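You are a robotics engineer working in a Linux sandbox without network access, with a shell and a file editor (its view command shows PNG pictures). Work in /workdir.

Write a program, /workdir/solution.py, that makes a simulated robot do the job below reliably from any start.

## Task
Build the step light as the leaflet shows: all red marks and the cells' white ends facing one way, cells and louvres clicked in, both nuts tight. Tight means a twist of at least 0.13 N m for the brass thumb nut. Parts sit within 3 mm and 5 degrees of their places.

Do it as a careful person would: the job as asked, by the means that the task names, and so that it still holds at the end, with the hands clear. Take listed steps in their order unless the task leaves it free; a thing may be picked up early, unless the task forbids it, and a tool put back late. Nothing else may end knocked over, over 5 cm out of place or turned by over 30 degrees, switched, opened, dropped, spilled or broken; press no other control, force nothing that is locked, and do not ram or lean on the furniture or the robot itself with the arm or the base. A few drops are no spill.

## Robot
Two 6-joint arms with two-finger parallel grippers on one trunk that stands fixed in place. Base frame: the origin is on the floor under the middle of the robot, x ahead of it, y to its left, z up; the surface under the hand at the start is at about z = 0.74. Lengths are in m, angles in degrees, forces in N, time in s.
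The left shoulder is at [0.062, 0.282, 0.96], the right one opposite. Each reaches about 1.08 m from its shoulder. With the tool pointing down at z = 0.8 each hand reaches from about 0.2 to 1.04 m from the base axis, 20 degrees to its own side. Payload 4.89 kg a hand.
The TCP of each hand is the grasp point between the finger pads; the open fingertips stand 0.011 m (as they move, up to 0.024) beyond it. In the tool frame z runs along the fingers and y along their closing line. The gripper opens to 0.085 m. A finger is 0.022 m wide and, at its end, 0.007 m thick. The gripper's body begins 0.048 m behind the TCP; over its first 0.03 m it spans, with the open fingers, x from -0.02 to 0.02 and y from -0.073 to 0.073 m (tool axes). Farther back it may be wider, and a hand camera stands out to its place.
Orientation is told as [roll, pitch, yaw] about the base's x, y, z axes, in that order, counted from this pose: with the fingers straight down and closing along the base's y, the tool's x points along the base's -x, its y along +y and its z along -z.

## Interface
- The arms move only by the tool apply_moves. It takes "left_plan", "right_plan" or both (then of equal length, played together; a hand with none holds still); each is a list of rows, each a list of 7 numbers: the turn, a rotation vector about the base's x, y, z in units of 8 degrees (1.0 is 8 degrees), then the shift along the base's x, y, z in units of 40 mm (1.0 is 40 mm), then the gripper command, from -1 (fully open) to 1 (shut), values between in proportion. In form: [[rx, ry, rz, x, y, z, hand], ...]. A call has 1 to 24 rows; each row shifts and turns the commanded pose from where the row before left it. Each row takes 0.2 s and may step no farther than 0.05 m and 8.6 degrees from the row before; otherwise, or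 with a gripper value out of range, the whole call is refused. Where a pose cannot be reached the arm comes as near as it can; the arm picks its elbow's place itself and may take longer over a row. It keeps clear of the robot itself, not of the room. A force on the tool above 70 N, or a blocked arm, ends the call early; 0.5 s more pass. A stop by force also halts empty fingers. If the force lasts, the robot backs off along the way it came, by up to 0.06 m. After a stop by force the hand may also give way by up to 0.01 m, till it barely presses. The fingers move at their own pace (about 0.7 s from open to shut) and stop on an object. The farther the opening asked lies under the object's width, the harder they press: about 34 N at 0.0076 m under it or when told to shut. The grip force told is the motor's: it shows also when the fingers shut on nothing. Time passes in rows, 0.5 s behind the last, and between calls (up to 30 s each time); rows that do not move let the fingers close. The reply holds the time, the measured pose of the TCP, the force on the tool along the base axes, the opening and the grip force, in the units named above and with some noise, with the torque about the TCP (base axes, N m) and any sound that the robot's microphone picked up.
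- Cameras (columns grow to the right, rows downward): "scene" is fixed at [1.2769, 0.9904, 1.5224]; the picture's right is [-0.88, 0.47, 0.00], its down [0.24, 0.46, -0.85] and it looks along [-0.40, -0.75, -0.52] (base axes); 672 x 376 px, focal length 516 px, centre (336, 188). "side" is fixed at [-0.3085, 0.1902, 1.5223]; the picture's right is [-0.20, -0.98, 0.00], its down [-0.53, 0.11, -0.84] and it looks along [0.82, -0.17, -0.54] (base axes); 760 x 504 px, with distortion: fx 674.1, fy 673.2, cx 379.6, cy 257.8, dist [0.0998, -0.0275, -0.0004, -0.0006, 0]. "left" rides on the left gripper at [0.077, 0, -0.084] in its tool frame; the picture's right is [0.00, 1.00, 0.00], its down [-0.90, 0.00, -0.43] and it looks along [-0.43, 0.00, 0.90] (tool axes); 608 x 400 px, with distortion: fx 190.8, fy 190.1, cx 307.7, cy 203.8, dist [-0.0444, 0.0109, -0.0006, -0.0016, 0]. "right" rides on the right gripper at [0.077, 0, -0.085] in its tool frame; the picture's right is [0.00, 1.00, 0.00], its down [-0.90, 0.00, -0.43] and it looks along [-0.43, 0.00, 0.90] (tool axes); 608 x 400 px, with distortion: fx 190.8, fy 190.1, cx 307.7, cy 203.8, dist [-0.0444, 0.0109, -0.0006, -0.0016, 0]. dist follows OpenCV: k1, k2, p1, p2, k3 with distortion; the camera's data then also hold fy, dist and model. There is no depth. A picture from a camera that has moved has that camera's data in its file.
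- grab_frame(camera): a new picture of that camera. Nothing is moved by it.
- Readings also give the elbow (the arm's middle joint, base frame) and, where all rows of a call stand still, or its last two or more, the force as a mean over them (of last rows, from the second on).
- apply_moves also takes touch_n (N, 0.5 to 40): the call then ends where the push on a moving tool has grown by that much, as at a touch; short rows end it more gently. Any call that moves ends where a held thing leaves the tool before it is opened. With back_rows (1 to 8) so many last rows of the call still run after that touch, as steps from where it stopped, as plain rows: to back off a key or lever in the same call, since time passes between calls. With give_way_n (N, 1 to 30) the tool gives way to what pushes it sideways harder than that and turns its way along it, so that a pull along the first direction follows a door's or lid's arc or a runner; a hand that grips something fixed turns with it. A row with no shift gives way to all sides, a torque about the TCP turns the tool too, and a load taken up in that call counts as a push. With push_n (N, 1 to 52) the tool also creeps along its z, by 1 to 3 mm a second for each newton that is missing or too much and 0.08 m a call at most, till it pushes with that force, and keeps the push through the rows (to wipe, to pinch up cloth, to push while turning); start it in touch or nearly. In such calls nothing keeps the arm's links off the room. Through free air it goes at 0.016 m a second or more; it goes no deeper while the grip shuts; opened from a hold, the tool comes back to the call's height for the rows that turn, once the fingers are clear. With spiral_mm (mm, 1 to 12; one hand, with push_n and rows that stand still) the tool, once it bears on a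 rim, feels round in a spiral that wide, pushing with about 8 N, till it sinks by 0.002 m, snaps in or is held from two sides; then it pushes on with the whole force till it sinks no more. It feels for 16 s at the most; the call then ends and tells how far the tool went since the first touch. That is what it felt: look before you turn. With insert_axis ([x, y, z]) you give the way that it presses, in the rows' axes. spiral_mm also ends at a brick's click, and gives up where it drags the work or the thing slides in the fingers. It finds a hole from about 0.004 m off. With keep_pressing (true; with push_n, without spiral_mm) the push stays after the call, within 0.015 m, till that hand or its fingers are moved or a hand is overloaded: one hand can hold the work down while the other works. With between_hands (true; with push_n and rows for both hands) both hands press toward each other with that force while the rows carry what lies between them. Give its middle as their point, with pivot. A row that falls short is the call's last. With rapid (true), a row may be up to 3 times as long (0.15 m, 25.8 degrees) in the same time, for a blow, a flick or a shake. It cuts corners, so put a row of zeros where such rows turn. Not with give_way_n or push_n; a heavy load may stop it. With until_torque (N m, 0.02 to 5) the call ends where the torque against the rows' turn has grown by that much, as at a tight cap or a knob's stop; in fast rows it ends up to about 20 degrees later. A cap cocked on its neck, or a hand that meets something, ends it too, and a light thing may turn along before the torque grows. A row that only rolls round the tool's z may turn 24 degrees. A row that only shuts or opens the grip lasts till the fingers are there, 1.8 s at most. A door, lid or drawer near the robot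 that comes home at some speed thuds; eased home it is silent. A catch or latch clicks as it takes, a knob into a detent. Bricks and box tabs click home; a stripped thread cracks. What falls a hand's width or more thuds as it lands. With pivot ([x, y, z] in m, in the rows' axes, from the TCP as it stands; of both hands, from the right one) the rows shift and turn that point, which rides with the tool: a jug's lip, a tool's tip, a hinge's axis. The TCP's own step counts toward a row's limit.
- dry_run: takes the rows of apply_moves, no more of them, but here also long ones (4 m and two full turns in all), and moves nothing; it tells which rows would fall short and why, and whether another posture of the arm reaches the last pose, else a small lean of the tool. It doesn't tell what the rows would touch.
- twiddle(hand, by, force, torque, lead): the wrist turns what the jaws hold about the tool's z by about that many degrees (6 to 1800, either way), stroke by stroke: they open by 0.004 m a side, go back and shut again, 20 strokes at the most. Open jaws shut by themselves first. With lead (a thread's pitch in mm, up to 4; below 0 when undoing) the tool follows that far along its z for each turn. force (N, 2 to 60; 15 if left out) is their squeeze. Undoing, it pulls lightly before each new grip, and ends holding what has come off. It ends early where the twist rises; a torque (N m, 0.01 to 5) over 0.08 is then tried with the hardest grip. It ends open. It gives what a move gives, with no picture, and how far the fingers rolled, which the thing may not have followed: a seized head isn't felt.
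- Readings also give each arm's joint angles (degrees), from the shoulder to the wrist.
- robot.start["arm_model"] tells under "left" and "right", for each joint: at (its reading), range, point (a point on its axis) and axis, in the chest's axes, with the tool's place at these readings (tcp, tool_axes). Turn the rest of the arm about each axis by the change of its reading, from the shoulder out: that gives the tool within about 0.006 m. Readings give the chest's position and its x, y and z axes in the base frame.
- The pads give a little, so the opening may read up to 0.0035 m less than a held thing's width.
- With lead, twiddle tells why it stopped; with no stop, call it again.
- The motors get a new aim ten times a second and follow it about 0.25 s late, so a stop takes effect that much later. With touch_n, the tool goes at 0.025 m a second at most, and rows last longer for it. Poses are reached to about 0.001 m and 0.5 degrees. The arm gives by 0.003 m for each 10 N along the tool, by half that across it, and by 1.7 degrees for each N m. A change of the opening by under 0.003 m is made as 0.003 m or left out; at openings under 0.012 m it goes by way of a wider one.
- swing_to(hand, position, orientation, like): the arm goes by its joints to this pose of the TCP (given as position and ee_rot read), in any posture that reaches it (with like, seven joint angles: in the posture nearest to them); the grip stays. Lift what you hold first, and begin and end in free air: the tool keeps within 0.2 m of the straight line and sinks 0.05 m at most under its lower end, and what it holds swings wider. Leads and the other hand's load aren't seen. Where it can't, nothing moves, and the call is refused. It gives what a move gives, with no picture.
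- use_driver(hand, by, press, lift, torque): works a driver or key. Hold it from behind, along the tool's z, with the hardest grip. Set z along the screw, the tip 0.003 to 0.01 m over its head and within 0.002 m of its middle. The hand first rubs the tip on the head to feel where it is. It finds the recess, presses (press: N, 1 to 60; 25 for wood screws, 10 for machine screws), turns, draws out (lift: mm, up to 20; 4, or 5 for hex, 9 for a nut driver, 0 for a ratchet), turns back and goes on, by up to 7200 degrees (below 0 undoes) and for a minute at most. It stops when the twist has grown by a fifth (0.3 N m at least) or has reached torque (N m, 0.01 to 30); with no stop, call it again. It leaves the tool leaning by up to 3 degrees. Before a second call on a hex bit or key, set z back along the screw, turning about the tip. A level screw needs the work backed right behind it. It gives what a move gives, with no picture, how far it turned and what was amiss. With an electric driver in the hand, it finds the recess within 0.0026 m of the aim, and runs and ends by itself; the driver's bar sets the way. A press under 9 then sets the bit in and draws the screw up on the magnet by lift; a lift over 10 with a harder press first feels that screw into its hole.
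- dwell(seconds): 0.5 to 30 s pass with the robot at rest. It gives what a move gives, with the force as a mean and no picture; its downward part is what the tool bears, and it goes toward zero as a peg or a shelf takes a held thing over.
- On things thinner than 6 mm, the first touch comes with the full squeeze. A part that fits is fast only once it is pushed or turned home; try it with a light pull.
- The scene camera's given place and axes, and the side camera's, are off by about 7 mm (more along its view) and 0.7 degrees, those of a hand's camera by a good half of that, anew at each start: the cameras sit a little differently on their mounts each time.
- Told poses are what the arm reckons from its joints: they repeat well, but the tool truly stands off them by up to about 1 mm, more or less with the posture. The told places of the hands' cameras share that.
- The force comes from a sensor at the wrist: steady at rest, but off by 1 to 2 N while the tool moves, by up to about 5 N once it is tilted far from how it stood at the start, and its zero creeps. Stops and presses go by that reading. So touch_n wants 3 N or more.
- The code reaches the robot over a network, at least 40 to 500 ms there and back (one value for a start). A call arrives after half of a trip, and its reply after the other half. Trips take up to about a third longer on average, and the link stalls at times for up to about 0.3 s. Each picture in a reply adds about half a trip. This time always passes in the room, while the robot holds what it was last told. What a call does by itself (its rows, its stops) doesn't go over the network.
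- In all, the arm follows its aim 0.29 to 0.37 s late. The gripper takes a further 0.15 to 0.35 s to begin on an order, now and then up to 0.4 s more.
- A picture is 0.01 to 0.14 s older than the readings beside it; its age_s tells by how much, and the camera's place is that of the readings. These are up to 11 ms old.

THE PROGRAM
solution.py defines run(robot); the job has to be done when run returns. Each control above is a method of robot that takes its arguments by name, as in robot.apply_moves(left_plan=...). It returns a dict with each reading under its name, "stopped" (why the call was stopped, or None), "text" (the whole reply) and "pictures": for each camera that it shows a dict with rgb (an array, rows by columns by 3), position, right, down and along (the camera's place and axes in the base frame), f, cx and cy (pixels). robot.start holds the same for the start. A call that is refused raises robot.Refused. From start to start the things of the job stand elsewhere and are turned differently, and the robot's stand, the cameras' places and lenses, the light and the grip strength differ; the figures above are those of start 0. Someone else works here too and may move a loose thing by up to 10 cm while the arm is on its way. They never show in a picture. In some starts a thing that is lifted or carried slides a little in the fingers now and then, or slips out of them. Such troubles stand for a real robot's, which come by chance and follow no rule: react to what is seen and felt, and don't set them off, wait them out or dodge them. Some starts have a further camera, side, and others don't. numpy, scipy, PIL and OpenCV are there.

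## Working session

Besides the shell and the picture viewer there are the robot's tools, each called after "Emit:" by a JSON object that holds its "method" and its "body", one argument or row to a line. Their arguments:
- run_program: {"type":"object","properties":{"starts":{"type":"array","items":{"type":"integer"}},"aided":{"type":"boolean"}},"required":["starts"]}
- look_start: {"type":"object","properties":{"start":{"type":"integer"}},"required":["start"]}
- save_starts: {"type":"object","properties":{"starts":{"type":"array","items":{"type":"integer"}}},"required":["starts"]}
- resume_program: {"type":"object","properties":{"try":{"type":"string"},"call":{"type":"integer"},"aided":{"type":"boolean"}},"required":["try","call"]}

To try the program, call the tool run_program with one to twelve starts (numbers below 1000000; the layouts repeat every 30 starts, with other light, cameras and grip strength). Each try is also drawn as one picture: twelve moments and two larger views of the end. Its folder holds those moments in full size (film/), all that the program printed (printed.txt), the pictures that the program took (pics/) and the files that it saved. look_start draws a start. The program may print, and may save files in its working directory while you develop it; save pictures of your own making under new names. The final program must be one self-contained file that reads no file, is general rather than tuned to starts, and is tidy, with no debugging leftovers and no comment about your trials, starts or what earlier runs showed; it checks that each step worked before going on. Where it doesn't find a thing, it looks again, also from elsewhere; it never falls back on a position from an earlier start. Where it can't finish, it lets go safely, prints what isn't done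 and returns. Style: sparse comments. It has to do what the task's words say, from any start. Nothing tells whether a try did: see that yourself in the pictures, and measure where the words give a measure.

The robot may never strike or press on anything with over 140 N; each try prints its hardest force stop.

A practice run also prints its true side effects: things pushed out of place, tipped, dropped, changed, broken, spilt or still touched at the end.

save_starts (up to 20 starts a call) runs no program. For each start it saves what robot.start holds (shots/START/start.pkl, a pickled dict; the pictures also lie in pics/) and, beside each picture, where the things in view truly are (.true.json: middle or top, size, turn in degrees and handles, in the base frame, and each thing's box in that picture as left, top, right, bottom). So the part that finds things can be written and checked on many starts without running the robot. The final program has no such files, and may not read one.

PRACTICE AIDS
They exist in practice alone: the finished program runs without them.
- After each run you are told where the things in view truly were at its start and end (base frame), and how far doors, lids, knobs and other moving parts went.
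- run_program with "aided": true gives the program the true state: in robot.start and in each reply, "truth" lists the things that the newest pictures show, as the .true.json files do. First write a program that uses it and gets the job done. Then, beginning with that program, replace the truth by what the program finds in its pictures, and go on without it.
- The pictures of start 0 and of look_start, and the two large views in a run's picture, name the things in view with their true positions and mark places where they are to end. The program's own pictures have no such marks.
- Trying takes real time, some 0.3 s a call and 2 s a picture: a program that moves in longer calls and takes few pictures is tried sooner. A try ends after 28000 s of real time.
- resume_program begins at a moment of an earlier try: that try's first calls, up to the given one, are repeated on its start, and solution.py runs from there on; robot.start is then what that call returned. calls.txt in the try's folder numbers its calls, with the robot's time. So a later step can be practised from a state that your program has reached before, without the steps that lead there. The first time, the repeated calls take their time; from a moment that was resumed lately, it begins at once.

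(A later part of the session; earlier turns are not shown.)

```bash
cd /workdir && cat src/80_job.py
```

```text
class Builder:
    def __init__(self, robot):
        self.hands = [Hand(robot, "left"), Hand(robot, "right")]
        self.table = Table()
        self.nudges = nudges()

    # Moving about

    def travel(self, hand, goal):
        for other in self.hands:
            if other is not hand:
                self.park(other)
        self.go(hand, goal)

    def park(self, hand):
        if apart(hand.aim, hand.home) > 20:
            self.go(hand, hand.home)

    def go(self, hand, goal):
        """Rises, then goes to above the goal by a way that is clear."""
        start, goal = hand.raised(hand.aim), hand.raised(goal)
        relief = self.table.relief(margin=0)
        first, last = [shifted(T, *120 * hand.inward(T) + [0, 0, 30]) for T in (start, goal)]
        for via in ([], [first], [last], [first, last], [first, pose(520, 150 * hand.side, 950), last]):
            stops = [start, *via, goal]
            path = [hand.raised(T) for A, B in zip(stops, stops[1:]) for T in hand.line(A, B)]
            if all(hand.reaches(T) and relief.clear(np.vstack([hand.body(T, hand.opening), apply(T, hand.load_points())]))
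                   for T in path):
                rise = hand.line(hand.aim, start, 25) if start[2, 3] > hand.aim[2, 3] + 2 else []
                return hand.glide(rise + path)
        raise Trouble(f"no clear way for the {hand.name} hand")

    def views(self, hand, poses):
        """Pictures from those of the poses that can be reached."""
        shots, relief = [], self.table.relief(margin=8)
        for T in poses:
            T = hand.drawn_in(hand.raised(T))
            if T is not None and relief.clear(np.vstack([hand.body(T, hand.opening), apply(T, hand.load_points())])):
                self.travel(hand, T)
                shots.append(hand.look())
        return shots

    def nearest_hand(self, T):
        return min(self.hands, key=lambda hand: np.linalg.norm(hand.shoulder - T[:3, 3]))

    def viewpoint(self, hand, T, yaw, height):
        """An upright pose over a place; if that is too far, the hand looks sideways from nearer by."""
        V = pose(*T[:2, 3], TABLE + height, yaw)
        if hand.drawn_in(V, 35) is None:
            heading = hand.posture(V)[2]
            V = pose(*T[:2, 3], TABLE + height + 20, heading + (90 if wrap(yaw - heading) > 0 else -90))
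        return V

    # Finding things

    def look_round(self, offset=0):
        shots = []
        for hand in self.hands[::-1]:
            hand.asked = WIDE_OPEN
            y = hand.side * (230 + offset)
            shots += self.views(hand, [pose(520, y, 1060), pose(740, y, 1060), pose(850, y, 1060, pitch=-15)])
        return shots

    def discover(self, kind, count):
        """Finds the things of a kind in the overview, looking again from elsewhere if some are missing."""
        table = self.table
        for offset in (-130, 130, None):
            if kind is LEAFLET:
                found = search(LEAFLET, table.overview, (800, 0), 750, TABLE)
            else:
                found = table.sightings(kind, table.overview, TABLE + kind.lies_at)
            relief = table.relief(margin=5)
            found = [T for score, T in found if score > 0.68 and relief.clear(T[None, :3, 3])][:count]
            if len(found) == count:
                return [table.add(kind, T) for T in found]
            if offset:
                table.overview += self.look_round(offset)
        raise Trouble(f"not every {kind.name} was found")

    def survey(self):
        table = self.table
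        table.overview = self.look_round()
        self.discover(LEAFLET, 1)
        table.housing, = self.discover(HOUSING, 1)
        cover, = self.discover(COVER, 1)
        for hand in self.hands:
            self.tune(hand, [table.housing, cover])
        table.things.remove(cover)
        for shot in table.overview:
            shot.plan_view = None
        for kind in (COVER, CELL, BOARD, REFLECTOR, LENS, LOUVRE, NUT):
            self.discover(kind, sum(slot.kind is kind for slot in SLOTS))
        for rest, kinds in ((CELL_REST, [CELL]), (PLATE_REST, [BOARD, REFLECTOR, LENS])):
            poses = [thing.pose for thing in table.things if thing.kind in kinds]
            table.add(rest, pose(*np.mean(poses, axis=0)[:2, 3], TABLE, yaw_of(poses[0])))

    def tune(self, hand, things):
        """Calibrates a hand's camera on the housing or, failing that, on the cover."""
        for thing in things:
            G = min((thing.pose, thing.pose @ pose(yaw=180)), key=lambda T: abs(hand.posture(T)[1]))
            shots = self.views(hand, [G @ V for V in CALIBRATION_VIEWS])
            found = search(thing.kind, shots[:2], G[:2, 3], 130, TABLE, least=0.5) if len(shots) > 3 else []
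            if found and calibrate(hand, thing, found[0][1], shots, self.table.beside(thing)):
                return

    def inspect(self, hand, thing, yaw):
        """Measures a loose part from close above; one that may not lie flat, from two sides."""
        kind, T, solids = thing.kind, thing.pose, self.table.beside(thing)
        V = self.viewpoint(hand, T, yaw, 95 + kind.size[2] / 2 + max(0, T[2, 3] - TABLE - 10))
        shots = self.views(hand, [V @ pose(y=y) for y in ((-40, 40) if thing.shaken else (0,))])
        if thing.shaken:
            fits = [fit_askew(kind, U, shots, solids) for U in (settle(kind, shots, T)[1], T)] if shots else []
        else:
            found = [U for _, U in search(kind, shots, T[:2, 3], 20, T[2, 3], least=0.3)] if shots else []
            found = [min(kind.turns(U), key=lambda U: abs(wrap(yaw_of(U) - yaw_of(T)))) for U in found]
            fits = [Fit(kind, U, shots, ON_TABLE, solids, sweep=(3, 3, 0, 0, 0, 4)) for U in found]
        fit = max(fits, key=lambda fit: fit.support, default=None)
        if not fit or fit.support < 0.4:
            thing.lost = True
            raise Trouble(f"the {kind.name} is not where it was")
        thing.pose, thing.shaken = fit.pose, False
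        if not kind.period:
            thing.pose = thing.pose @ pose(yaw=yaw_of(T) - yaw_of(fit.pose))
        change = untwist(inv(T) @ thing.pose)
        if np.linalg.norm(change[:3]) > 12 or np.linalg.norm(change[3:]) > 12:
            raise Trouble(f"the {kind.name} lies otherwise than expected")
        return shots

    def find_again(self, thing):
        """Looks for a part round where it was last, then wherever the whole table shows something like it."""
        table = self.table
        kind = table.top().kind if thing is table.housing else thing.kind
        known = [other.pose for other in table.all_of(kind) if other is not thing and not other.lost]
        known += [table.goal(slot) for slot in table.filled if slot.kind is thing.kind]
        new = lambda U: all(apart(U, K) > 11 or abs(U[2, 3] - K[2, 3]) > 11 for K in known)

        def places():
            yield thing.pose, 0
            for _, U in [f for f in table.sightings(kind, self.look_round(), TABLE + 5) if new(f[1])][:3]:
                yield U, 60
            yield thing.pose, -70

        for T, turn in places():
            hand = self.nearest_hand(T)
            hand.asked = WIDE_OPEN
            V = self.viewpoint(hand, T, hand.posture(T)[2] + turn, 170)
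            shots = self.views(hand, [V @ pose(30, y) for y in (-55, 55)])
            if len(shots) < 2:
                continue
            if thing is table.housing:
                seat = table.top().pose
                found = [(score, U @ inv(seat)) for score, U in search(kind, shots, T[:2, 3], 170, TABLE + seat[2, 3], clutter=0.5)]
            else:
                fits = [(score, fit_askew(kind, U, shots, ())) for score, U in search_askew(kind, shots, T[:2, 3], 170)]
                found = [(score * fit.support, fit.pose) for score, fit in fits if new(fit.pose)]
            score, U = max(found, key=lambda f: f[0], default=(0, None))
            if score > 0.25:
                thing.pose, thing.lost, thing.shaken = U, False, thing is not table.housing
                return
        raise Trouble(f"the {thing.kind.name} cannot be found")

    # Taking and putting down

    def pick(self, thing, way):
        hand, kind, grip = way.hand, thing.kind, way.grip
        hand.asked, hand.grip = way.opening, grip
        thing.pose = way.pose
        shots = self.inspect(hand, thing, yaw_of(way.pose @ way.hold))
        over = pose(z=kind.size[2] - grip.tips + 8) @ way.hold
        self.travel(hand, thing.pose @ over)
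        blocked_early = hand.feel(thing.pose @ over, 6, 5)
        shots.append(hand.look())
        fit = Fit(kind, thing.pose, shots[-1:], ON_TABLE, self.table.beside(thing), sweep=(2, 2, 0, 0, 0, 2))
        if blocked_early or fit.support < 0.35 or apart(fit.pose, thing.pose) > 5:
            thing.lost = True
            raise Trouble(f"the {kind.name} is no longer under the hand")
        thing.pose = Fit(kind, fit.pose, shots, ON_TABLE, self.table.beside(thing)).pose
        G = thing.pose @ way.hold
        hand.aim = hand.at.copy()
        hand.feel(G, 6, 4, first=hand.line(hand.aim, thing.pose @ over, 4, 2))
        early = hand.at[2, 3] - G[2, 3]
        if 1 < early < grip.leeway:
            hand.aim = hand.at.copy()
            hand.follow([shifted(hand.aim, z=fingertip(grip.width) - fingertip(way.opening) - 1)])
        if early < grip.leeway:
            hand.set_fingers(grip.width - 9)
        if not hand.holding():
            hand.set_fingers(way.opening)
            thing.lost = True
            raise Trouble(f"the fingers did not get the {kind.name}")
        seen = inv(hand.at) @ thing.pose
        lean, yaw = lean_and_yaw(seen)
        thing.in_hand = pose(seen[0, 3], 0, seen[2, 3], pitch=lean[1]) @ pose(yaw=90 * round(yaw / 90))
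        hand.load = thing

    def release(self, hand):
        thing, hand.load = hand.load, None
        thing.pose, thing.in_hand = hand.at @ thing.in_hand, None
        hand.set_fingers(hand.grip.width + 10)
        hand.glide(hand.line(hand.aim, hand.raised(hand.aim), 20))

    def set_down(self, hand, T):
        thing = hand.load
        G = T @ inv(thing.in_hand)
        self.travel(hand, G)
        if not hand.feel(shifted(G, z=8), 5, 5):
            hand.feel(shifted(G, z=-3), 5, 2)
        hand.ease()
        self.release(hand)
        thing.pose = levelled(thing.pose, T[2, 3])

    def way_into(self, slot, T, reliefs):
        hands, grip = [hand for hand in self.hands if hand.calibrated], slot.kind.grips[0]
        return best_way(ways_to_take(hands, grip, slot.kind.turns(T), grip.lean, reliefs[0]), self.table.goal(slot), reliefs[1])

    def relay(self, thing, will_do):
        """Moves a part to the nearest free place that will do; returns whether there is one."""
        relief, ways = self.table.relief(), []
        for hand, grip in itertools.product(self.hands, thing.kind.grips):
            ways += sorted(ways_to_take([hand], grip, thing.kind.turns(thing.pose), STEEPEST, relief), key=lambda w: w.cost)[:4]
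        ways = [way for way in ways if way.cost < min(other.cost for other in ways) + 12]
        relief = self.table.relief(thing)
        for T in self.table.free_places(thing) if ways else []:
            way = best_way(ways, T, relief)
            if way and will_do(T):
                self.pick(thing, way)
                self.set_down(way.hand, T)
                return True
        return False

    def slide(self, thing, will_do):
        """Draws a part sideways towards an arm with the fingertips; returns whether there is room for that."""
        table, kind = self.table, thing.kind
        hand = self.nearest_hand(thing.pose)
        hand.asked = WIDE_OPEN
        self.inspect(hand, thing, hand.posture(thing.pose)[2] + 1)
        T, relief, far = thing.pose, table.relief(thing), 0
        side = np.sign(T[:3, 1] @ hand.inward(T))
        rails = inv(table.all_of(PLATE_REST)[0].pose)
        for step in range(10, 150, 5):
            U = T @ pose(y=side * step)
            if not relief.clear(apply(U, lattice(kind.boxes[0], 10))) or (T[2, 3] > TABLE + 8 and abs((rails @ U)[1, 3]) > 72):
                break
            far = step
            if step > 25 and will_do(U @ pose(y=-side * 20)):
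                break
        start = apply(T, [0, side * (kind.size[1] / 2 - 11), kind.size[2]])
        shift = side * far * T[:3, 1]
        G = pressing_pose(hand, start, start + shift, table.relief()) if far else None
        if G is None:
            return False
        hand.asked = 0
        self.travel(hand, G)
        if not hand.feel(shifted(G, z=6), 5, 5) and hand.feel(shifted(G, z=-5), 4, 1.5) and abs((hand.at - G)[2, 3]) < 3:
            pressed = shifted(hand.at, z=-2)
            hand.follow([pressed, pressed] + hand.line(pressed, shifted(pressed, *shift), 7))
            thing.pose = T @ pose(y=side * far)
        self.go(hand, hand.aim)
        hand.asked = WIDE_OPEN
        self.inspect(hand, thing, yaw_of(hand.aim))
        return True

    def fetch(self, slot):
        """Takes a part for the slot, having brought it within reach if need be; returns the hand."""
        table = self.table
        for _ in range(4):
            for thing in table.all_of(slot.kind):
                if thing.lost:
                    self.find_again(thing)
            reliefs = table.relief(), table.relief(table.housing)
            options = [(self.way_into(slot, thing.pose, reliefs), thing) for thing in table.all_of(slot.kind)]
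            way, thing = min(options, key=lambda option: option[0].cost if option[0] else np.inf)
            if way:
                self.pick(thing, way)
                return way.hand
            reliefs = table.relief(thing), table.relief(table.housing, thing)
            means = (self.slide, self.relay) if thing.pose[2, 3] > TABLE + 8 else (self.relay, self.slide)
            if not any(move(thing, lambda T: self.way_into(slot, T, reliefs)) for move in means):
                break
        raise Trouble(f"the {slot.kind.name} cannot be brought within reach")

    def make_workable(self):
        """Moves the housing if one of its slots is beyond the arms."""
        table = self.table
        relief = table.relief(*[thing for thing in table.things if thing.kind is not LEAFLET])
        by_plates = self.nearest_hand(table.all_of(PLATE_REST)[0].pose)

        def workable(B, spare):
            return all(any(hand.calibrated and fits(hand, B @ slot.pose @ hold, slot.kind.grips[0].width, relief, spare)
                           for hand in ([by_plates] if slot.kind.lies_at > 8 else self.hands) for _, hold in holds(slot.kind.grips[0], 0))
                       for slot in SLOTS[len(table.filled):][::-1])

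        if not workable(table.housing.pose, 14) and not self.relay(table.housing, lambda B: workable(B, 40)):
            raise Trouble("the housing cannot be brought within reach")

    # Building

    def sight(self, hand, slot):
        """Measures the assembly from both sides, and how the load sits in the fingers."""
        table, thing = self.table, hand.load
        G = slot.pose @ inv(thing.in_hand)
        facing = np.sign(G[0, 0])
        if G[0, 3] * facing < 80:
            G[0, 3] = 0
        aside = 41 + 1.12 * slot.kind.size[1] if slot.kind.long else 60
        shots = []
        for back, y in ((0, aside), (30, aside + 25)):
            poses = [table.housing.pose @ shifted(G, -facing * back, s * y, 5) for s in (-1, 1)]
            shots += self.views(hand, sorted(poses, key=lambda T: apart(T, hand.aim)))
            if shots:
                self.check_load(hand, shots[-2:])
            doubt = table.register(shots)
            if doubt < 0.3:
                return
        if doubt > 0.8:
            table.housing.lost = True
            raise Trouble("the housing is not where it was")

    def check_load(self, hand, shots):
        thing = hand.load
        kind = thing.kind
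        if not hand.holding():
            raise Trouble(f"the {kind.name} has left the fingers")
        spread = (3, 0.5, 1, 0.3, 1.5, 0.4) if kind.long else (2, 0.4, 0.05, 0.05, 0.05, 0.4)
        found = [(Fit(kind, shot.tool @ thing.in_hand, [shot], spread, sweep=(3, 0, 0, 0, 0, 0)), shot) for shot in shots]
        fit, shot = found[-1] if found[-1][0].support > 0.8 * found[0][0].support else found[0]
        slip = untwist(inv(shot.tool @ thing.in_hand) @ fit.pose)
        if fit.support < 0.4 or (not kind.long and np.linalg.norm(slip[:3]) > 1.6):
            raise Trouble(f"the {kind.name} has slid in the fingers")
        thing.in_hand = inv(shot.tool) @ fit.pose

    def lower(self, hand, G, slot):
        """Lowers the load into its slot, with the hand at G when it is seated; returns whether it went in."""
        upright = tilt_of(G) < 1.5
        gap = lambda: hand.at[2, 3] - G[2, 3]
        mark = lambda: G if upright else shifted(G, z=gap())
        down = lambda T, height: shifted(T, *(T[:3, 2] if upright else np.array([0, 0, 1])) * (height - gap()))
        self.travel(hand, G)
        hand.trim(mark())
        clicks = hand.clicks
        if not hand.feel(down(hand.at, slot.mouth + 3), 8, 5):
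            hand.aim = hand.at.copy()
            lined_up = hand.at @ pose(*np.round((inv(hand.at) @ mark())[:2, 3]))
            hand.feel(down(lined_up, -4), 8, 2, first=[lined_up])
        if not -2 < gap() < slot.inside:
            return False
        for force in (20, 32) if slot.clicks else ():
            if hand.clicks == clicks or gap() > 1.5:
                hand.ease()
                hand.feel(down(hand.at, -0.3 * force), force, 3)
        hand.ease()
        return not slot.clicks or (hand.clicks > clicks and gap() < 2.5)

    def tighten(self, hand, G):
        """Runs the nut down and tightens it."""
        height, turns = hand.at[2, 3] - G[2, 3], 0.0
        nut, hand.load = hand.load, None
        nut.pose, nut.in_hand = G @ nut.in_hand, None
        for _ in range(6):
            text = hand.twiddle(by=720, force=15, torque=NUT_TORQUE, lead=1.0)["text"]
            turns += float(re.search(r"fingers rolled: (-?[\d.]+)", text).group(1)) / 360
            if "rose to the torque" in text:
                break
            hand.glide(hand.line(hand.aim, shifted(G, z=max(0, height - turns))))
        hand.glide(hand.line(hand.aim, hand.raised(hand.aim), 20))
        return "rose to the torque" in text and turns > 3

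    def fill(self, slot):
        table = self.table
        hand = self.fetch(slot)
        thing = hand.load
        for _ in range(5):
            self.sight(hand, slot)
            G = table.goal(slot) @ next(self.nudges) @ inv(thing.in_hand)
            if self.lower(hand, G, slot):
                break
            hand.ease()
        else:
            raise Trouble(f"the {slot.kind.name} does not go in")
        if slot.kind is not NUT:
            self.release(hand)
        elif not self.tighten(hand, G):
            thing.lost = True
            raise Trouble("the nut does not tighten")
        if share(*slot.kind.looks[0], [hand.look()], table.goal(slot)) < 0.5:
            thing.lost = True
            raise Trouble(f"the {slot.kind.name} is not seen in its place")
        table.things.remove(thing)
        table.filled.append(slot)

    def empty_hands(self):
        """Puts back what a hand still holds, or notes that it has fallen."""
        table = self.table
        for hand in self.hands:
            thing = hand.load
            if thing:
                hand.set_fingers(hand.asked)
                if hand.holding():
                    self.put_back(hand)
                else:
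                    thing.pose = levelled(hand.at @ thing.in_hand, TABLE)
                    hand.load, thing.in_hand, thing.lost = None, None, True
                    for other in table.things:
                        other.shaken |= other.kind.long and other is not table.housing and apart(other.pose, thing.pose) < 150
            if hand.raised(hand.aim)[2, 3] > hand.aim[2, 3] + 2:
                hand.glide(hand.line(hand.aim, hand.raised(hand.aim), 20))

    def put_back(self, hand):
        """Sets the load down where it lay or, if it did not lie flat there, on the bare table."""
        thing, relief = hand.load, self.table.relief()
        T = thing.pose
        if tilt_of(T) > 1 or T[2, 3] > TABLE + thing.kind.lies_at + 0.5:
            places = self.table.free_places(thing)
            T = next((U for U in places if fits(hand, U @ inv(thing.in_hand), hand.grip.width + 10, relief)), T)
        self.set_down(hand, T)

    def persist(self, step, *arguments):
        """Tries a step several times, tidying up in between."""
        for attempt in range(9):
            try:
                self.empty_hands()
                if self.table.housing.lost:
                    self.find_again(self.table.housing)
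                    self.make_workable()
                return step(*arguments)
            except Trouble as trouble:
                print(f"{trouble}; trying again" if attempt < 8 else trouble)
        raise Trouble("giving up")

    def build(self):
        self.survey()
        self.persist(self.make_workable)
        for slot in SLOTS:
            self.nudges = nudges()
            self.persist(self.fill, slot)

    def finish(self):
        self.empty_hands()
        for hand in self.hands:
            self.park(hand)


def run(robot):
    builder = Builder(robot)
    for stage in (builder.build, builder.finish):
        try:
            stage()
        except (Trouble, robot.Refused) as trouble:
            print(trouble)
    missing = [slot.kind.name for slot in SLOTS if slot not in builder.table.filled]
    print("Not done: " + ", ".join(missing) if missing else "The step light is built.")
```

```bash
cd /workdir && cat devlog.py dv.py stats.py ed.py build.py; cat tmp/v1.py tmp/v3.py tmp/vf.py; ls runs | tail -20; ls runs/017_start61; nproc
```

```text
import pickle,types,traceback,time as _time
np.set_printoptions(suppress=True,linewidth=250,precision=2)
def brief(T): return np.round(np.r_[T[:3,3],yaw_of(T),lean_and_yaw(T)[0][:2]],2)
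SPY=[None]
def say(*a):
    if SPY[0]: SPY[0].say(*a)
class Spy:
    """Development proxy: logs calls and keeps pictures."""
    def __init__(s,robot):
        s.r=robot; s.start=robot.start; s.Refused=robot.Refused; s.n=0; s.f=open('trace.txt','w'); s.shots=[]; s.truth=robot.start.get('truth'); s.states=[]; SPY[0]=s
    def say(s,*a):
        print(f'[{s.n}]',*a,file=s.f,flush=True)
    def __getattr__(s,name):
        def call(**k):
            s.n+=1
            r=getattr(s.r,name)(**k)
            if r.get('truth') is not None: s.truth=r['truth']
            if name!='grab_frame':
                h=k.get('hand') or ('left' if 'left_plan' in k else 'right')
                o={a:b for a,b in k.items() if not a.endswith('plan')}
                rows=len(k.get(h+'_plan',[]))
                extra=[l[:170] for l in r['text'].split('\n') if l.strip() and not l.startswith(('clock','left_','right_','chest','left joints','right joints','stops so far'))]
                g=lambda key:r.get(h+'_'+key)
                s.say('   ',name[:5],h[0],rows,o or '',f"t={r.get('clock')}",np.round(1000*np.array(g('position')),1),g('ee_rot'),'F',g('mean force') or g('ft_force'),'M',g('torque'),'w',round(1000*g('gripper_width'),1),g('gripper_force'),' | '.join(extra).replace('the force on the tool changed by as much as was asked; the commanded pose now lies on the row','TOUCH').split("TOUCH's")[0])
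            else: s.say('    frame',k['camera'],'#',len(s.shots))
            return r
        return call
def look(self):
    r=self.robot.grab_frame(camera=self.name)['pictures'][self.name]
    load=self.load and (self.load.kind.name,self.load.in_hand.copy())
    pic=dict(r); pic['rgb']=cv2.imencode('.jpg',r['rgb'],[cv2.IMWRITE_JPEG_QUALITY,97,cv2.IMWRITE_JPEG_SAMPLING_FACTOR,cv2.IMWRITE_JPEG_SAMPLING_FACTOR_444])[1]
    self.robot.shots.append(dict(hand=self.name,pic=pic,opening=self.opening,mount=self.mount,fix=self.lens_fix.copy(),load=load,call=self.robot.n,aim=self.aim.copy(),at=self.at.copy(),truth=self.robot.truth))
    s=Shot(r,self); s.index=len(self.robot.shots)-1
    return s
Hand.look=look
FITS=[]
_fit=Fit.__init__
def fit_init(self,kind,guess,shots,spread,solids=(),sweep=None):
    _fit(self,kind,guess,shots,spread,solids,sweep)
    ids=[getattr(s,'index',None) for s in shots]
    FITS.append(dict(kind=kind.name,guess=guess,shots=ids,spread=spread,solids=list(solids),sweep=sweep,pose=self.pose,support=self.support))
    if spread[0]!=4.0: say('  fit',len(FITS)-1,kind.name,ids,brief(self.pose),'d',untwist(inv(guess)@self.pose),'sup %.2f n %d'%(self.support,self.count),'err',self.error[[0,1,5]])
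Fit.__init__=fit_init
def _show(a):
    if isinstance(a,Hand): return a.name
    if isinstance(a,Thing): return a.kind.name+str(brief(a.pose))
    if isinstance(a,Slot): return f'{a.kind.name}@{a.pose[0,3]:.0f}'
    if isinstance(a,Kind): return a.name
    if isinstance(a,Way): return f'{a.hand.name} cost {a.cost:.1f} hold {brief(a.hold)}'
    if isinstance(a,np.ndarray) and a.shape==(4,4): return str(brief(a))
    if isinstance(a,list): return ' '.join(_show(b) for b in a if isinstance(b,Thing))
    return '' if callable(a) else str(a)[:40]
def _wrap(name):
    f=getattr(Builder,name)
    def g(self,*a):
        say(name.upper(),*map(_show,a))
        try: r=f(self,*a)
        except Trouble as t:
            say('TROUBLE in',name,t); raise
        if name=='lower': say(' lower ->',r,untwist(inv(a[1])@a[0].at))
        elif name=='find_again': say(' found',_show(a[0]))
        elif name=='tune': say(' tuned',a[0].calibrated,untwist(a[0].lens_fix),*map(_show,a[1]))
        elif r is not None: say(' ',name,'->',_show(r))
        return r
    setattr(Builder,name,g)
for _n in ('fill','pick','relay','slide','set_down','find_again','lower','tighten','tune','discover'): _wrap(_n)
_trim=Hand.trim
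def trim(self,goal):
    _trim(self,goal); say(' trimmed',untwist(inv(self.at)@goal))
Hand.trim=trim
_share=share
def share(m,p,s,T):
    r=_share(m,p,s,T)
    if T.ndim==2: say(' shows',m,'%.2f'%r)
    return r
_askew=search_askew
def search_askew(k,s,*a):
    r=_askew(k,s,*a); say(' askew',[x.index for x in s],*['%.2f %s'%(f[0],brief(f[1])) for f in r[:3]]); return r
_register=Table.register
def register(t,s):
    r=_register(t,s); say(' doubt %.2f'%r); return r
Table.register=register
def spied(job):
    def run(robot):
        s=Spy(robot)
        try: job(s)
        except Exception:
            say(traceback.format_exc()); print(traceback.format_exc()[-600:])
        finally:
            pickle.dump(s.shots,open('log.pkl','wb')); pickle.dump(FITS,open('fits.pkl','wb'))
    return run
import json,glob,pickle,types,numpy as np,cv2
import core
from core import *
from PIL import Image, ImageDraw
from mont import mont,crop
KIND={'housing':'housing','board':'board','reflector':'reflector','lens':'lens','cover':'cover','cell':'cell','nut':'nut','louvre':'louvre','leaflet':'leaflet'}
def truth(s):
    T={}
    for f in sorted(glob.glob(f'shots/{s%30}/pics/*.true.json')):
        for t in json.load(open(f))['things']:
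            k=KIND.get(t['name'].split()[-1],t['name'])
            T[(k,tuple(t['centre']))]=(k,pose(t['centre'][0]*1e3,t['centre'][1]*1e3,t['foot_top_z'][0]*1e3,t['yaw']))
    return list(T.values())
def shot(l,hands):
    h=hands.setdefault(l['hand'],types.SimpleNamespace(name=l['hand'],mount=l['mount'],lens_fix=np.eye(4),load=None))
    h.at=camera_pose(l['pic'])@inv(l['mount']); h.opening=l['opening']; h.load=l.get('load')
    s=Shot(l['pic'],h); s.raw=l['pic']['rgb']; return s
def survey_shots(s):
    H={}; return [shot(l,H) for l in pickle.load(open(f'runs/007_start{s}/log.pkl','rb'))]
KINDS={k.name:k for k in (HOUSING,COVER,BOARD,REFLECTOR,LENS,CELL,LOUVRE,NUT,LEAFLET)}
def overlay(S,items,bx=None,sc=3,gamma=0.7,pad=25):
    pts=[]
    for kind,T in items:
        if kind.edges:
            r=kind.edges(apply(inv(T),S.camera[:3,3])); P=apply(T,r[:,:3]); P=P[S.sees(P)]
        else: P=apply(T,np.vstack([p for m,p in kind.looks]))
        pts.append(S.project(P))
    pts=np.vstack(pts) if pts else np.zeros((0,2))
    if bx is None: bx=(*np.maximum(pts.min(0)-pad,0).astype(int),*np.minimum(pts.max(0)+pad,[608,400]).astype(int))
    im=crop(S.raw,tuple(int(v) for v in bx),sc,gamma); d=ImageDraw.Draw(im)
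    for u,v in (pts+0.5-bx[:2])*sc: d.ellipse([u-.7,v-.7,u+.7,v+.7],fill=(0,255,255))
    return im
def hands_of(s):
    r=types.SimpleNamespace(start=pickle.load(open(f'shots/{s}/start.pkl','rb')))
    return {n:Hand(r,n) for n in('left','right')}
def close_ups():
    H=hands_of(0); S=[]
    for l in pickle.load(open('runs/004_start0/log.pkl','rb')):
        H[l['hand']].note(l['read']); s=Shot(l['pic'],H[l['hand']]); s.raw=l['pic']['rgb']; S.append(s)
    return S
def brief(T): return np.round(np.r_[T[:3,3],yaw_of(T),lean_and_yaw(T)[0][:2]],2)
np.set_printoptions(suppress=True,linewidth=200,precision=2)
def logged(run):
    out=[]
    for l in pickle.load(open((glob.glob(f'runs/{run}/log.pkl')+glob.glob(f'runs/*{run}*/log.pkl'))[0],'rb')):
        l['pic']['rgb']=cv2.imdecode(l['pic']['rgb'],1)
        load=l['load'] and types.SimpleNamespace(kind=KINDS[l['load'][0]],in_hand=l['load'][1])
        h=types.SimpleNamespace(name=l['hand'],mount=l['mount'],lens_fix=l['fix'],load=load,opening=l['opening'],at=l['at'])
        s=Shot(l['pic'],h); s.raw=l['pic']['rgb']; s.info=l; s.load=load; out.append(s)
    return out
def resid(kind,T,shots,key,solids=(),width=2.0):
    """mean outward offset in mm, grouped by key(point,outward)"""
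    out={}
    for s in shots:
        rows=kind.edges(apply(inv(T),s.camera[:3,3])); rows=rows[s.sees(apply(T,rows[:,:3]),[(T,kind.boxes[1:]),*solids])]
        v=EdgeView(kind,T,s,solids,5)
        if not v.count: continue
        off,w=v.match(width)
        for r,o,ww,n,p in zip(rows,off,w,v.normal,v.pixels):
            k=key(r)
            if k is None: continue
            name,d=k; sc=(s.project(apply(T,[r[:3]+0.1*np.array(d)]))[0]-p)@n/0.1
            if abs(sc)>0.3: out.setdefault(name,[]).append((o/sc,ww))
    return {k:(round(float(np.median(np.array(v)[:,0])),2),round(float(np.std(np.array(v)[:,0])),2),round(float(np.mean(np.array(v)[:,1])),1),len(v)) for k,v in sorted(out.items())}
import sys,glob,re,collections
# per-run summary of lowerings and troubles
for d in sorted(glob.glob(f'runs/{sys.argv[1]}_start*'),key=lambda s:int(s.split('start')[1])):
    try: L=open(d+'/trace.txt').read().split('\n')
    except OSError: print(d,'no trace'); continue
    out=[];cur=None;t=0
    for l in L:
        m=re.search(r' t=([\d.]+)',l)
        if m: t=m.group(1)
        m=re.search(r'LOWER .* (\w+)@(-?\d+)',l)
        if m: cur=m.group(1)[:3]
        m=re.search(r'lower -> (\w+) \[(.*)\]',l)
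        if m: out.append(cur+('' if m.group(1)=='True' else '!%.0f'%float(m.group(2).split()[2])))
        m=re.search(r'^\[(\d+)\] TROUBLE in (?:fill|make_workable) (.*)',l)
        if m: out.append('<%s:%s>'%(m.group(1),'SLIP' if 'left the tool' in l else m.group(2).replace('the ','')[:44]))
        if 'Traceback' in l: out.append('CRASH')
        if re.search(r'\] (RELAY|SLIDE|RESCUE)',l): out.append(re.search(r'\] (\w+)',l).group(1).lower())
    o=[]
    for x in out:
        if o and o[-1][0]==x: o[-1][1]+=1
        else: o.append([x,1])
    s=' '.join(x if n==1 else f'{x}x{n}' for x,n in o)
    print(d[5:],f't={t}',open(d+'/printed.txt').read().strip().split('\n')[-1][:50],'|',s[:int(sys.argv[2]) if len(sys.argv)>2 else 420])
def sub(f,a,b,n=1):
    f=f if '/' in f or f.endswith('.py') else __import__('glob').glob(f'/workdir/src/{f}*')[0]
    s=open(f).read(); assert s.count(a)>=1,(f,a); assert n!=1 or s.count(a)==1,(f,a,s.count(a)); open(f,'w').write(s.replace(a,b))
def between(f,a,b,new):
    """replace from marker a up to (not including) marker b"""
    f=f if '/' in f or f.endswith('.py') else __import__('glob').glob(f'/workdir/src/{f}*')[0]
    s=open(f).read(); i=s.index(a); j=s.index(b,i+1) if b else len(s); open(f,'w').write(s[:i]+new+s[j:])
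import glob,sys
s=''.join(open(f).read() for f in sorted(glob.glob('src/*.py')))
open('core.py','w').write(s)
for n in sys.argv[1:]: s+='\n\n'+open(n+'.py').read()
open('solution.py','w').write(s)
import sys; sys.path.insert(0,'/workdir')
from dv import *
run=sys.argv[1]; ids=[int(a) for a in sys.argv[2:]]
S=logged(run)
mont([crop(S[i].raw,(0,0,608,400),1.3,0.8) for i in ids],2,'tmp/a.png',ids)
import sys; sys.path.insert(0,'/workdir')
from dv import *
ims=[];lab=[];C={}
for a in sys.argv[1:]:
    r,ids=a.split(':'); S=logged(r)
    for i in ids.split(','): ims.append(crop(S[int(i)].raw,(100,0,510,340),1.25,0.8)); lab.append(r+':'+i)
mont(ims,3,'tmp/a.png',lab)
import sys; sys.path.insert(0,'/workdir')
from dv import *
def fitview(run,i,which=None,sc=2.2,bx=(120,0,490,330),T=None):
    S=CACHE.setdefault(run,None) or logged(run); CACHE[run]=S
    f=pickle.load(open(f'runs/{run}/fits.pkl','rb'))[i]; K=KINDS[f['kind']]; out=[]
    T=f['pose'] if T is None else T
    for j in (f['shots'] if which is None else [f['shots'][w] for w in which]):
        s=S[j]; v=EdgeView(K,T,s,f['solids'],3)
        im=crop(s.raw,bx,sc,0.75); d=ImageDraw.Draw(im)
        if v.count:
            off,w=v.match(1.0)
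            for (u,q),o,ww in zip((v.pixels+0.5-bx[:2])*sc,off,w): d.ellipse([u-1,q-1,u+1,q+1],fill=(0,255,0) if abs(o)<0.8 and ww>0.3 else (255,0,255) if ww>0.3 else (0,255,255))
        out.append(im)
    return out
CACHE={}
if __name__=='__main__':
    ims=[];a=sys.argv[1:]
    for run,i in zip(a[::2],a[1::2]): ims+=fitview(run,int(i))[:2]
    mont(ims,2,'tmp/a.png')
015_start23
015_start24
016_start30
016_start36
016_start40
016_start51
016_start54
016_start58
017_start60
017_start61
017_start62
017_start63
017_start64
017_start65
017_start66
017_start67
017_start68
017_start69
017_start70
017_start71
calls.txt
film
film.png
fits.pkl
log.pkl
pics
printed.txt
solution.py
trace.txt
2
```

```bash
cd /workdir && cp -r src tmp/src_017 && python3 stats.py 017 700; cat xf.py; grep -n -E "FILL|fit |doubt|lower|trimmed|frame|shows" runs/017_start61/trace.txt | sed -n '95,200p' | cut -c1-220
```

```text
017_start60 t=725.0 Not done: lens, cover, louvre, louvre, louvre, lou | celx3 boa ref <166:housing is not where it was> <192:housing is not where it was> <218:housing is not where it was> <244:housing is not where it was> <270:housing is not where it was> <296:housing is not where it was> <322:housing is not where it was> <348:housing is not where it was> <374:housing is not where it was>
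017_start61 t=1127.5 The step light is built. | cel!3 celx3 boa ref len cov loux3 relay lou nut!8 nutx2
017_start62 t=1123.7 The step light is built. | celx3 boa!18 boa!16 boa!25 boa!18 boa ref slide len <255:housing is not where it was> cov loux3 lou!5 lou!4 lou nutx2
017_start63 t=767.9 Not done: lens, cover, louvre, louvre, louvre, lou | celx3 boa ref slide <172:housing is not where it was> <198:housing is not where it was> <224:housing is not where it was> <250:housing is not where it was> <276:housing is not where it was> <302:housing is not where it was> <328:housing is not where it was> <354:housing is not where it was> <380:housing is not where it was>
017_start64 t=432.6 Not done: board, reflector, lens, cover, louvre, l | celx3 <120:board has slipped out of fingers> <136:fingers did not get board> <152:fingers did not get board> <168:fingers did not get board> <184:fingers did not get board> <200:fingers did not get board> <216:fingers did not get board> <232:fingers did not get board> <251:board has slipped out of fingers>
017_start65 t=780.1 Not done: lens, cover, louvre, louvre, louvre, lou | celx3 boa ref slide <182:housing is not where it was> <201:lens has slipped out of fingers> <223:housing is not where it was> <249:housing is not where it was> len!2 <292:housing is not where it was> <318:housing is not where it was> <344:housing is not where it was> <370:housing is not where it was>
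017_start66 t=1330.1 The step light is built. | relay celx2 relay cel boa ref len cov!15x3 cov lou!5 loux3 relay <360:louvre has slipped out of fingers> lou!5 lou nut!10x3 nutx2
017_start67 t=331.9 Not done: reflector, lens, cover, louvre, louvre,  | celx3 boa ref!14 <157:reflector has slipped out of fingers> slide relay <166:reflector cannot be brought within reach> slide <168:reflector lies otherwise than expected> <170:reflector is not where it was> slide relay <178:reflector cannot be brought within reach> slide <180:reflector lies otherwise than expected> slide relay <184:reflector is not where it was> slide relay <192:reflector cannot be brought within reach> slide <194:reflector lies otherwise than expected>
017_start68 t=628.2 Not done: lens, cover, louvre, louvre, louvre, lou | celx3 boa ref <164:housing is not where it was> <190:housing is not where it was> <216:housing is not where it was> <237:lens has slipped out of fingers> relay <272:housing is not where it was> <299:lens has slipped out of fingers> relay slide <308:lens cannot be brought within reach> relay slide <310:lens cannot be brought within reach> relay slide <312:lens cannot be brought within reach>
017_start69 t=1175.5 The step light is built. | celx3 boa ref slide len cov!8x2 cov!14 <227:housing is not where it was> <253:housing is not where it was> cov lou lou!4 loux3 nutx2
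017_start70 t=370.6 Not done: board, reflector, lens, cover, louvre, l | celx3 <115:board has slipped out of fingers> <140:board has slipped out of fingers> slide relay <150:board cannot be brought within reach> slide relay <152:board cannot be brought within reach> slide relay <154:board cannot be brought within reach> slide relay <156:board cannot be brought within reach> slide relay <158:board cannot be brought within reach> slide relay <160:board cannot be brought within reach> slide relay <162:board cannot be brought within reach>
017_start71 t=826.6 Not done: lens, cover, louvre, louvre, louvre, lou | celx3 boa ref <168:housing is not where it was> <194:housing is not where it was> <220:housing is not where it was> <246:housing is not where it was> <272:housing is not where it was> <298:housing is not where it was> <324:housing is not where it was> <350:housing is not where it was> <376:housing is not where it was>
run=spied(run)
229:[141]   fit 40 reflector [39, 40] [897.8  383.08 750.     7.61  -0.     0.  ] d [0.05 0.01 0.   0.   0.   0.01] sup 0.66 n 266 err [0.09 0.05 0.05]
233:[145]     frame left # 41
235:[147]     frame left # 42
236:[147]   fit 41 reflector [41] [822.48 149.66 812.    78.87   0.03  -0.28] d [ 0.09 -0.53  0.19  0.02  0.2  -0.03] sup 0.66 n 82 err [0.15 0.07 0.08]
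237:[147]   fit 42 reflector [42] [662.72 181.   812.74  78.73  -0.34   0.02] d [ 0.34 -0.51  0.13  0.05  0.54 -0.12] sup 0.97 n 82 err [0.08 0.07 0.05]
238:[147]   fit 43 housing [41, 42] [742.26 165.72 740.01  78.89   0.     0.  ] d [-0.12  0.06  0.   -0.    0.   -0.01] sup 0.78 n 235 err [0.07 0.06 0.06]
239:[147]  doubt 0.14
245:[151]  trimmed [  0.17  -0.6  -44.73   0.05  -0.24   0.31]
249:[154]  lower -> True [-0.35 -0.75  0.03 -0.05  0.34 -0.21]
252:[157]     frame left # 43
253:[157]  shows white 0.98
254:[157] FILL lens@0
257:[159]     frame left # 44
258:[159]   fit 44 lens [44] [907.36 311.98 750.     7.57  -0.     0.  ] d [-0.77  0.07 -0.   -0.    0.    0.06] sup 1.00 n 148 err [0.09 0.05 0.05]
261:[162]     frame left # 45
262:[162]   fit 45 lens [45] [907.6  311.79 750.     7.55  -0.     0.  ] d [ 0.21 -0.22  0.    0.    0.   -0.02] sup 1.00 n 120 err [0.07 0.04 0.04]
263:[162]   fit 46 lens [44, 45] [907.53 311.87 750.     7.57  -0.     0.  ] d [-0.06  0.09 -0.   -0.    0.    0.02] sup 1.00 n 268 err [0.06 0.03 0.03]
267:[166]     frame left # 46
269:[168]     frame left # 47
270:[168]   fit 47 lens [46] [823.15 149.49 812.48  78.96  -0.25   0.03] d [ 0.03 -0.52 -0.23  0.04  0.35  0.03] sup 1.00 n 86 err [0.07 0.05 0.05]
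271:[168]   fit 48 lens [47] [663.05 181.88 811.73  78.95  -0.2    0.02] d [ 0.02 -0.53 -0.28  0.03  0.29  0.03] sup 1.00 n 86 err [0.07 0.05 0.05]
272:[168]   fit 49 housing [46, 47] [742.24 165.42 740.01  79.19   0.     0.  ] d [-0.29 -0.04  0.    0.    0.    0.3 ] sup 0.62 n 142 err [0.09 0.12 0.1 ]
273:[168]  doubt 0.22
279:[172]  trimmed [  0.21   0.69 -34.91   0.67  -0.19  -0.24]
283:[175]  lower -> True [-0.09  0.68 -0.59 -0.47  0.29 -0.06]
286:[178]     frame left # 48
287:[178]  shows blue 0.90
288:[178] FILL cover@0
291:[180]     frame left # 49
292:[180]   fit 50 cover [49] [ 850.2    31.51  740.   -154.94   -0.      0.  ] d [ 0.86 -0.75 -0.    0.   -0.    0.14] sup 0.85 n 223 err [0.08 0.05 0.05]
295:[183]     frame left # 50
296:[183]   fit 51 cover [50] [ 850.72   31.48  740.   -154.87   -0.      0.  ] d [-0.46  0.25  0.   -0.    0.    0.06] sup 0.75 n 172 err [0.06 0.04 0.04]
297:[183]   fit 52 cover [49, 50] [ 850.59   31.49  740.   -154.89   -0.      0.  ] d [ 0.11 -0.07 -0.    0.   -0.   -0.01] sup 0.77 n 395 err [0.05 0.03 0.03]
301:[187]     frame left # 51
303:[189]     frame left # 52
304:[189]   fit 53 cover [51] [845.31 147.13 809.87  79.07   0.04  -0.14] d [-0.08  0.51 -1.93 -0.25 -0.19 -0.03] sup 0.91 n 135 err [0.07 0.09 0.05]
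305:[189]   fit 54 cover [52] [637.39 185.38 810.44  79.04  -0.03   0.  ] d [-0.12  0.53 -1.86 -0.11 -0.1  -0.04] sup 0.93 n 134 err [0.07 0.09 0.04]
306:[189]   fit 55 housing [51, 52] [741.71 166.22 740.01  79.33   0.     0.  ] d [ 0.68  0.67  0.   -0.   -0.    0.15] sup 0.73 n 115 err [0.1  0.11 0.13]
307:[189]  doubt 0.28
313:[193]  trimmed [ -0.23   0.33 -53.82   0.09   0.2   -0.23]
317:[196]  lower -> True [ 0.07 -0.22  0.62  0.01  0.    0.13]
320:[199]     frame left # 53
321:[199]  shows grey 0.90
322:[199] FILL louvre@-54
325:[201]     frame left # 54
326:[201]   fit 56 louvre [54] [469.05 -93.33 740.   128.2   -0.    -0.  ] d [-0.69 -2.29 -0.    0.    0.    0.94] sup 1.00 n 114 err [0.08 0.08 0.24]
329:[204]     frame left # 55
330:[204]   fit 57 louvre [55] [469.25 -93.62 740.   128.15  -0.    -0.  ] d [-0.35  0.02 -0.   -0.   -0.   -0.06] sup 1.00 n 114 err [0.06 0.06 0.19]
331:[204]   fit 58 louvre [54, 55] [469.15 -93.48 740.   128.18  -0.    -0.  ] d [ 0.17 -0.01  0.   -0.    0.    0.03] sup 1.00 n 228 err [0.05 0.05 0.16]
335:[208]     frame left # 56
337:[210]     frame left # 57
338:[210]   fit 59 louvre [56] [682.92 177.35 812.2   79.39  -0.22   0.27] d [-0.12  0.45 -0.   -0.    0.   -0.06] sup 0.93 n 70 err [0.08 0.11 0.18]
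339:[210]   fit 60 louvre [57] [799.61 155.25 812.    79.33   0.28  -0.12] d [-0.1   0.42  0.   -0.    0.   -0.1 ] sup 0.96 n 70 err [0.08 0.11 0.19]
340:[210]   fit 61 cover [56, 57] [741.78 166.6  758.01  79.41   0.    -0.  ] d [ 0.38  0.01 -0.   -0.   -0.    0.08] sup 0.79 n 305 err [0.04 0.05 0.04]
341:[210]  doubt 0.10
346:[213]  trimmed [ -0.08   0.13 -24.29  -0.2    0.2    0.11]
354:[220]  lower -> True [ 0.76  0.14 -0.11  0.1  -0.   -0.11]
357:[223]     frame left # 58
358:[223]  shows black 0.92
359:[223] FILL louvre@-18
362:[225]     frame left # 59
363:[225]   fit 62 louvre [59] [645.45 -61.46 740.   -44.75  -0.    -0.  ] d [-0.34  0.61 -0.   -0.   -0.    1.8 ] sup 0.96 n 92 err [0.1  0.08 0.27]
366:[228]     frame left # 60
367:[228]   fit 63 louvre [60] [645.47 -61.85 740.   -44.79   0.     0.  ] d [ 0.29 -0.26  0.    0.    0.   -0.04] sup 1.00 n 92 err [0.08 0.06 0.2 ]
368:[228]   fit 64 louvre [59, 60] [645.44 -61.7  740.   -44.8    0.     0.  ] d [-0.12  0.09  0.   -0.    0.   -0.  ] sup 0.98 n 184 err [0.06 0.05 0.16]
372:[232]     frame left # 61
374:[234]     frame left # 62
375:[234]   fit 65 louvre [61] [683.73 178.93 811.91  79.14   0.06  -0.5 ] d [ 0.48 -0.51  0.    0.   -0.   -0.28] sup 0.98 n 47 err [0.08 0.11 0.18]
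376:[234]   fit 66 louvre [62] [801.19 155.97 811.7   79.11  -0.34  -0.15] d [ 0.46 -0.51  0.    0.   -0.   -0.34] sup 1.00 n 47 err [0.08 0.11 0.18]
377:[234]   fit 67 cover [61, 62] [742.52 166.59 758.01  79.48   0.    -0.  ] d [ 0.13 -0.73  0.   -0.    0.    0.07] sup 0.79 n 244 err [0.05 0.04 0.04]
378:[234]  doubt 0.09
384:[238]  trimmed [  0.03   0.07 -24.39  -0.11   0.2   -0.08]
390:[243]  lower -> True [-0.   -0.5  -0.51 -0.29  0.    0.08]
393:[246]     frame left # 63
394:[246]  shows black 1.00
395:[246] FILL louvre@18
399:[249]     frame left # 64
400:[249]   fit 68 louvre [64] [ 573.14 -177.11  740.     69.87    0.      0.  ] d [-0.5  -0.7  -0.    0.    0.    2.73] sup 1.00 n 114 err [0.08 0.08 0.23]
403:[252]     frame left # 65
404:[252]   fit 69 louvre [65] [ 572.79 -177.38  740.     69.71    0.     -0.  ] d [-0.37  0.23 -0.   -0.   -0.   -0.16] sup 1.00 n 114 err [0.06 0.06 0.18]
405:[252]   fit 70 louvre [64, 65] [ 572.91 -177.29  740.     69.75    0.      0.  ] d [ 0.13 -0.08  0.    0.   -0.    0.04] sup 1.00 n 228 err [0.05 0.05 0.15]
409:[256]     frame left # 66
411:[258]     frame left # 67
412:[258]   fit 71 louvre [66] [683.31 178.13 812.6   79.46  -0.04   0.09] d [-0.33  0.49 -0.   -0.    0.   -0.03] sup 0.92 n 70 err [0.08 0.1  0.18]
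413:[258]   fit 72 louvre [67] [800.61 155.68 811.8   79.38  -0.06   0.1 ] d [-0.36  0.48  0.   -0.    0.   -0.08] sup 0.99 n 70 err [0.08 0.11 0.19]
414:[258]   fit 73 cover [66, 67] [742.06 165.85 758.01  79.35   0.    -0.  ] d [-0.82  0.32 -0.   -0.   -0.   -0.13] sup 0.77 n 283 err [0.05 0.06 0.05]
415:[258]  doubt 0.11
421:[262]  trimmed [  0.1    0.17 -24.09   0.     0.1   -0.07]
429:[269]  lower -> True [ 0.32  0.12 -0.11 -0.   -0.1  -0.03]
432:[272]     frame left # 68
433:[272]  shows black 0.91
434:[272] FILL louvre@54
439:[275]     frame right # 69
440:[275]   fit 74 louvre [69] [ 837.88 -124.78  740.    -35.18   -0.      0.  ] d [-0.26  0.91 -0.   -0.   -0.    1.89] sup 1.00 n 92 err [0.09 0.08 0.24]
443:[278]     frame right # 70
444:[278]   fit 75 louvre [70] [ 837.95 -125.02  740.    -35.26    0.      0.  ] d [ 0.2  -0.16  0.   -0.    0.   -0.08] sup 1.00 n 92 err [0.07 0.06 0.19]
445:[278]   fit 76 louvre [69, 70] [ 837.92 -124.94  740.    -35.22    0.      0.  ] d [-0.08  0.05  0.   -0.    0.    0.04] sup 1.00 n 184 err [0.06 0.05 0.15]
460:[290]     frame left # 71
461:[290]   fit 77 louvre [71] [800.45 -99.8  740.   -34.78  -0.     0.  ] d [-0.62  1.68 -0.   -0.    0.   -0.41] sup 1.00 n 92 err [0.09 0.08 0.24]
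464:[293]     frame left # 72
465:[293]   fit 78 louvre [72] [ 800.39 -100.09  740.    -34.78    0.      0.  ] d [ 0.12 -0.27 -0.   -0.    0.   -0.  ] sup 1.00 n 92 err [0.07 0.06 0.19]
466:[293]   fit 79 louvre [71, 72] [800.41 -99.98 740.   -34.82   0.     0.  ] d [-0.05  0.1  -0.   -0.    0.   -0.04] sup 1.00 n 184 err [0.06 0.05 0.15]
470:[297]     frame left # 73
472:[299]     frame left # 74
473:[299]   fit 80 louvre [73] [801.22 153.58 812.    79.22   0.07  -0.2 ] d [ 0.16 -0.5   0.   -0.   -0.    0.21] sup 1.00 n 48 err [0.08 0.11 0.17]
474:[299]   fit 81 louvre [74] [683.53 177.18 811.6   79.69   0.09  -0.18] d [ 0.15 -0.52  0.   -0.   -0.    0.2 ] sup 1.00 n 47 err [0.08 0.11 0.18]
```

```bash
cd /workdir && python3 tmp/v1.py 017_start61 43 46 47 48 51 53
```

```text
(no output)
```

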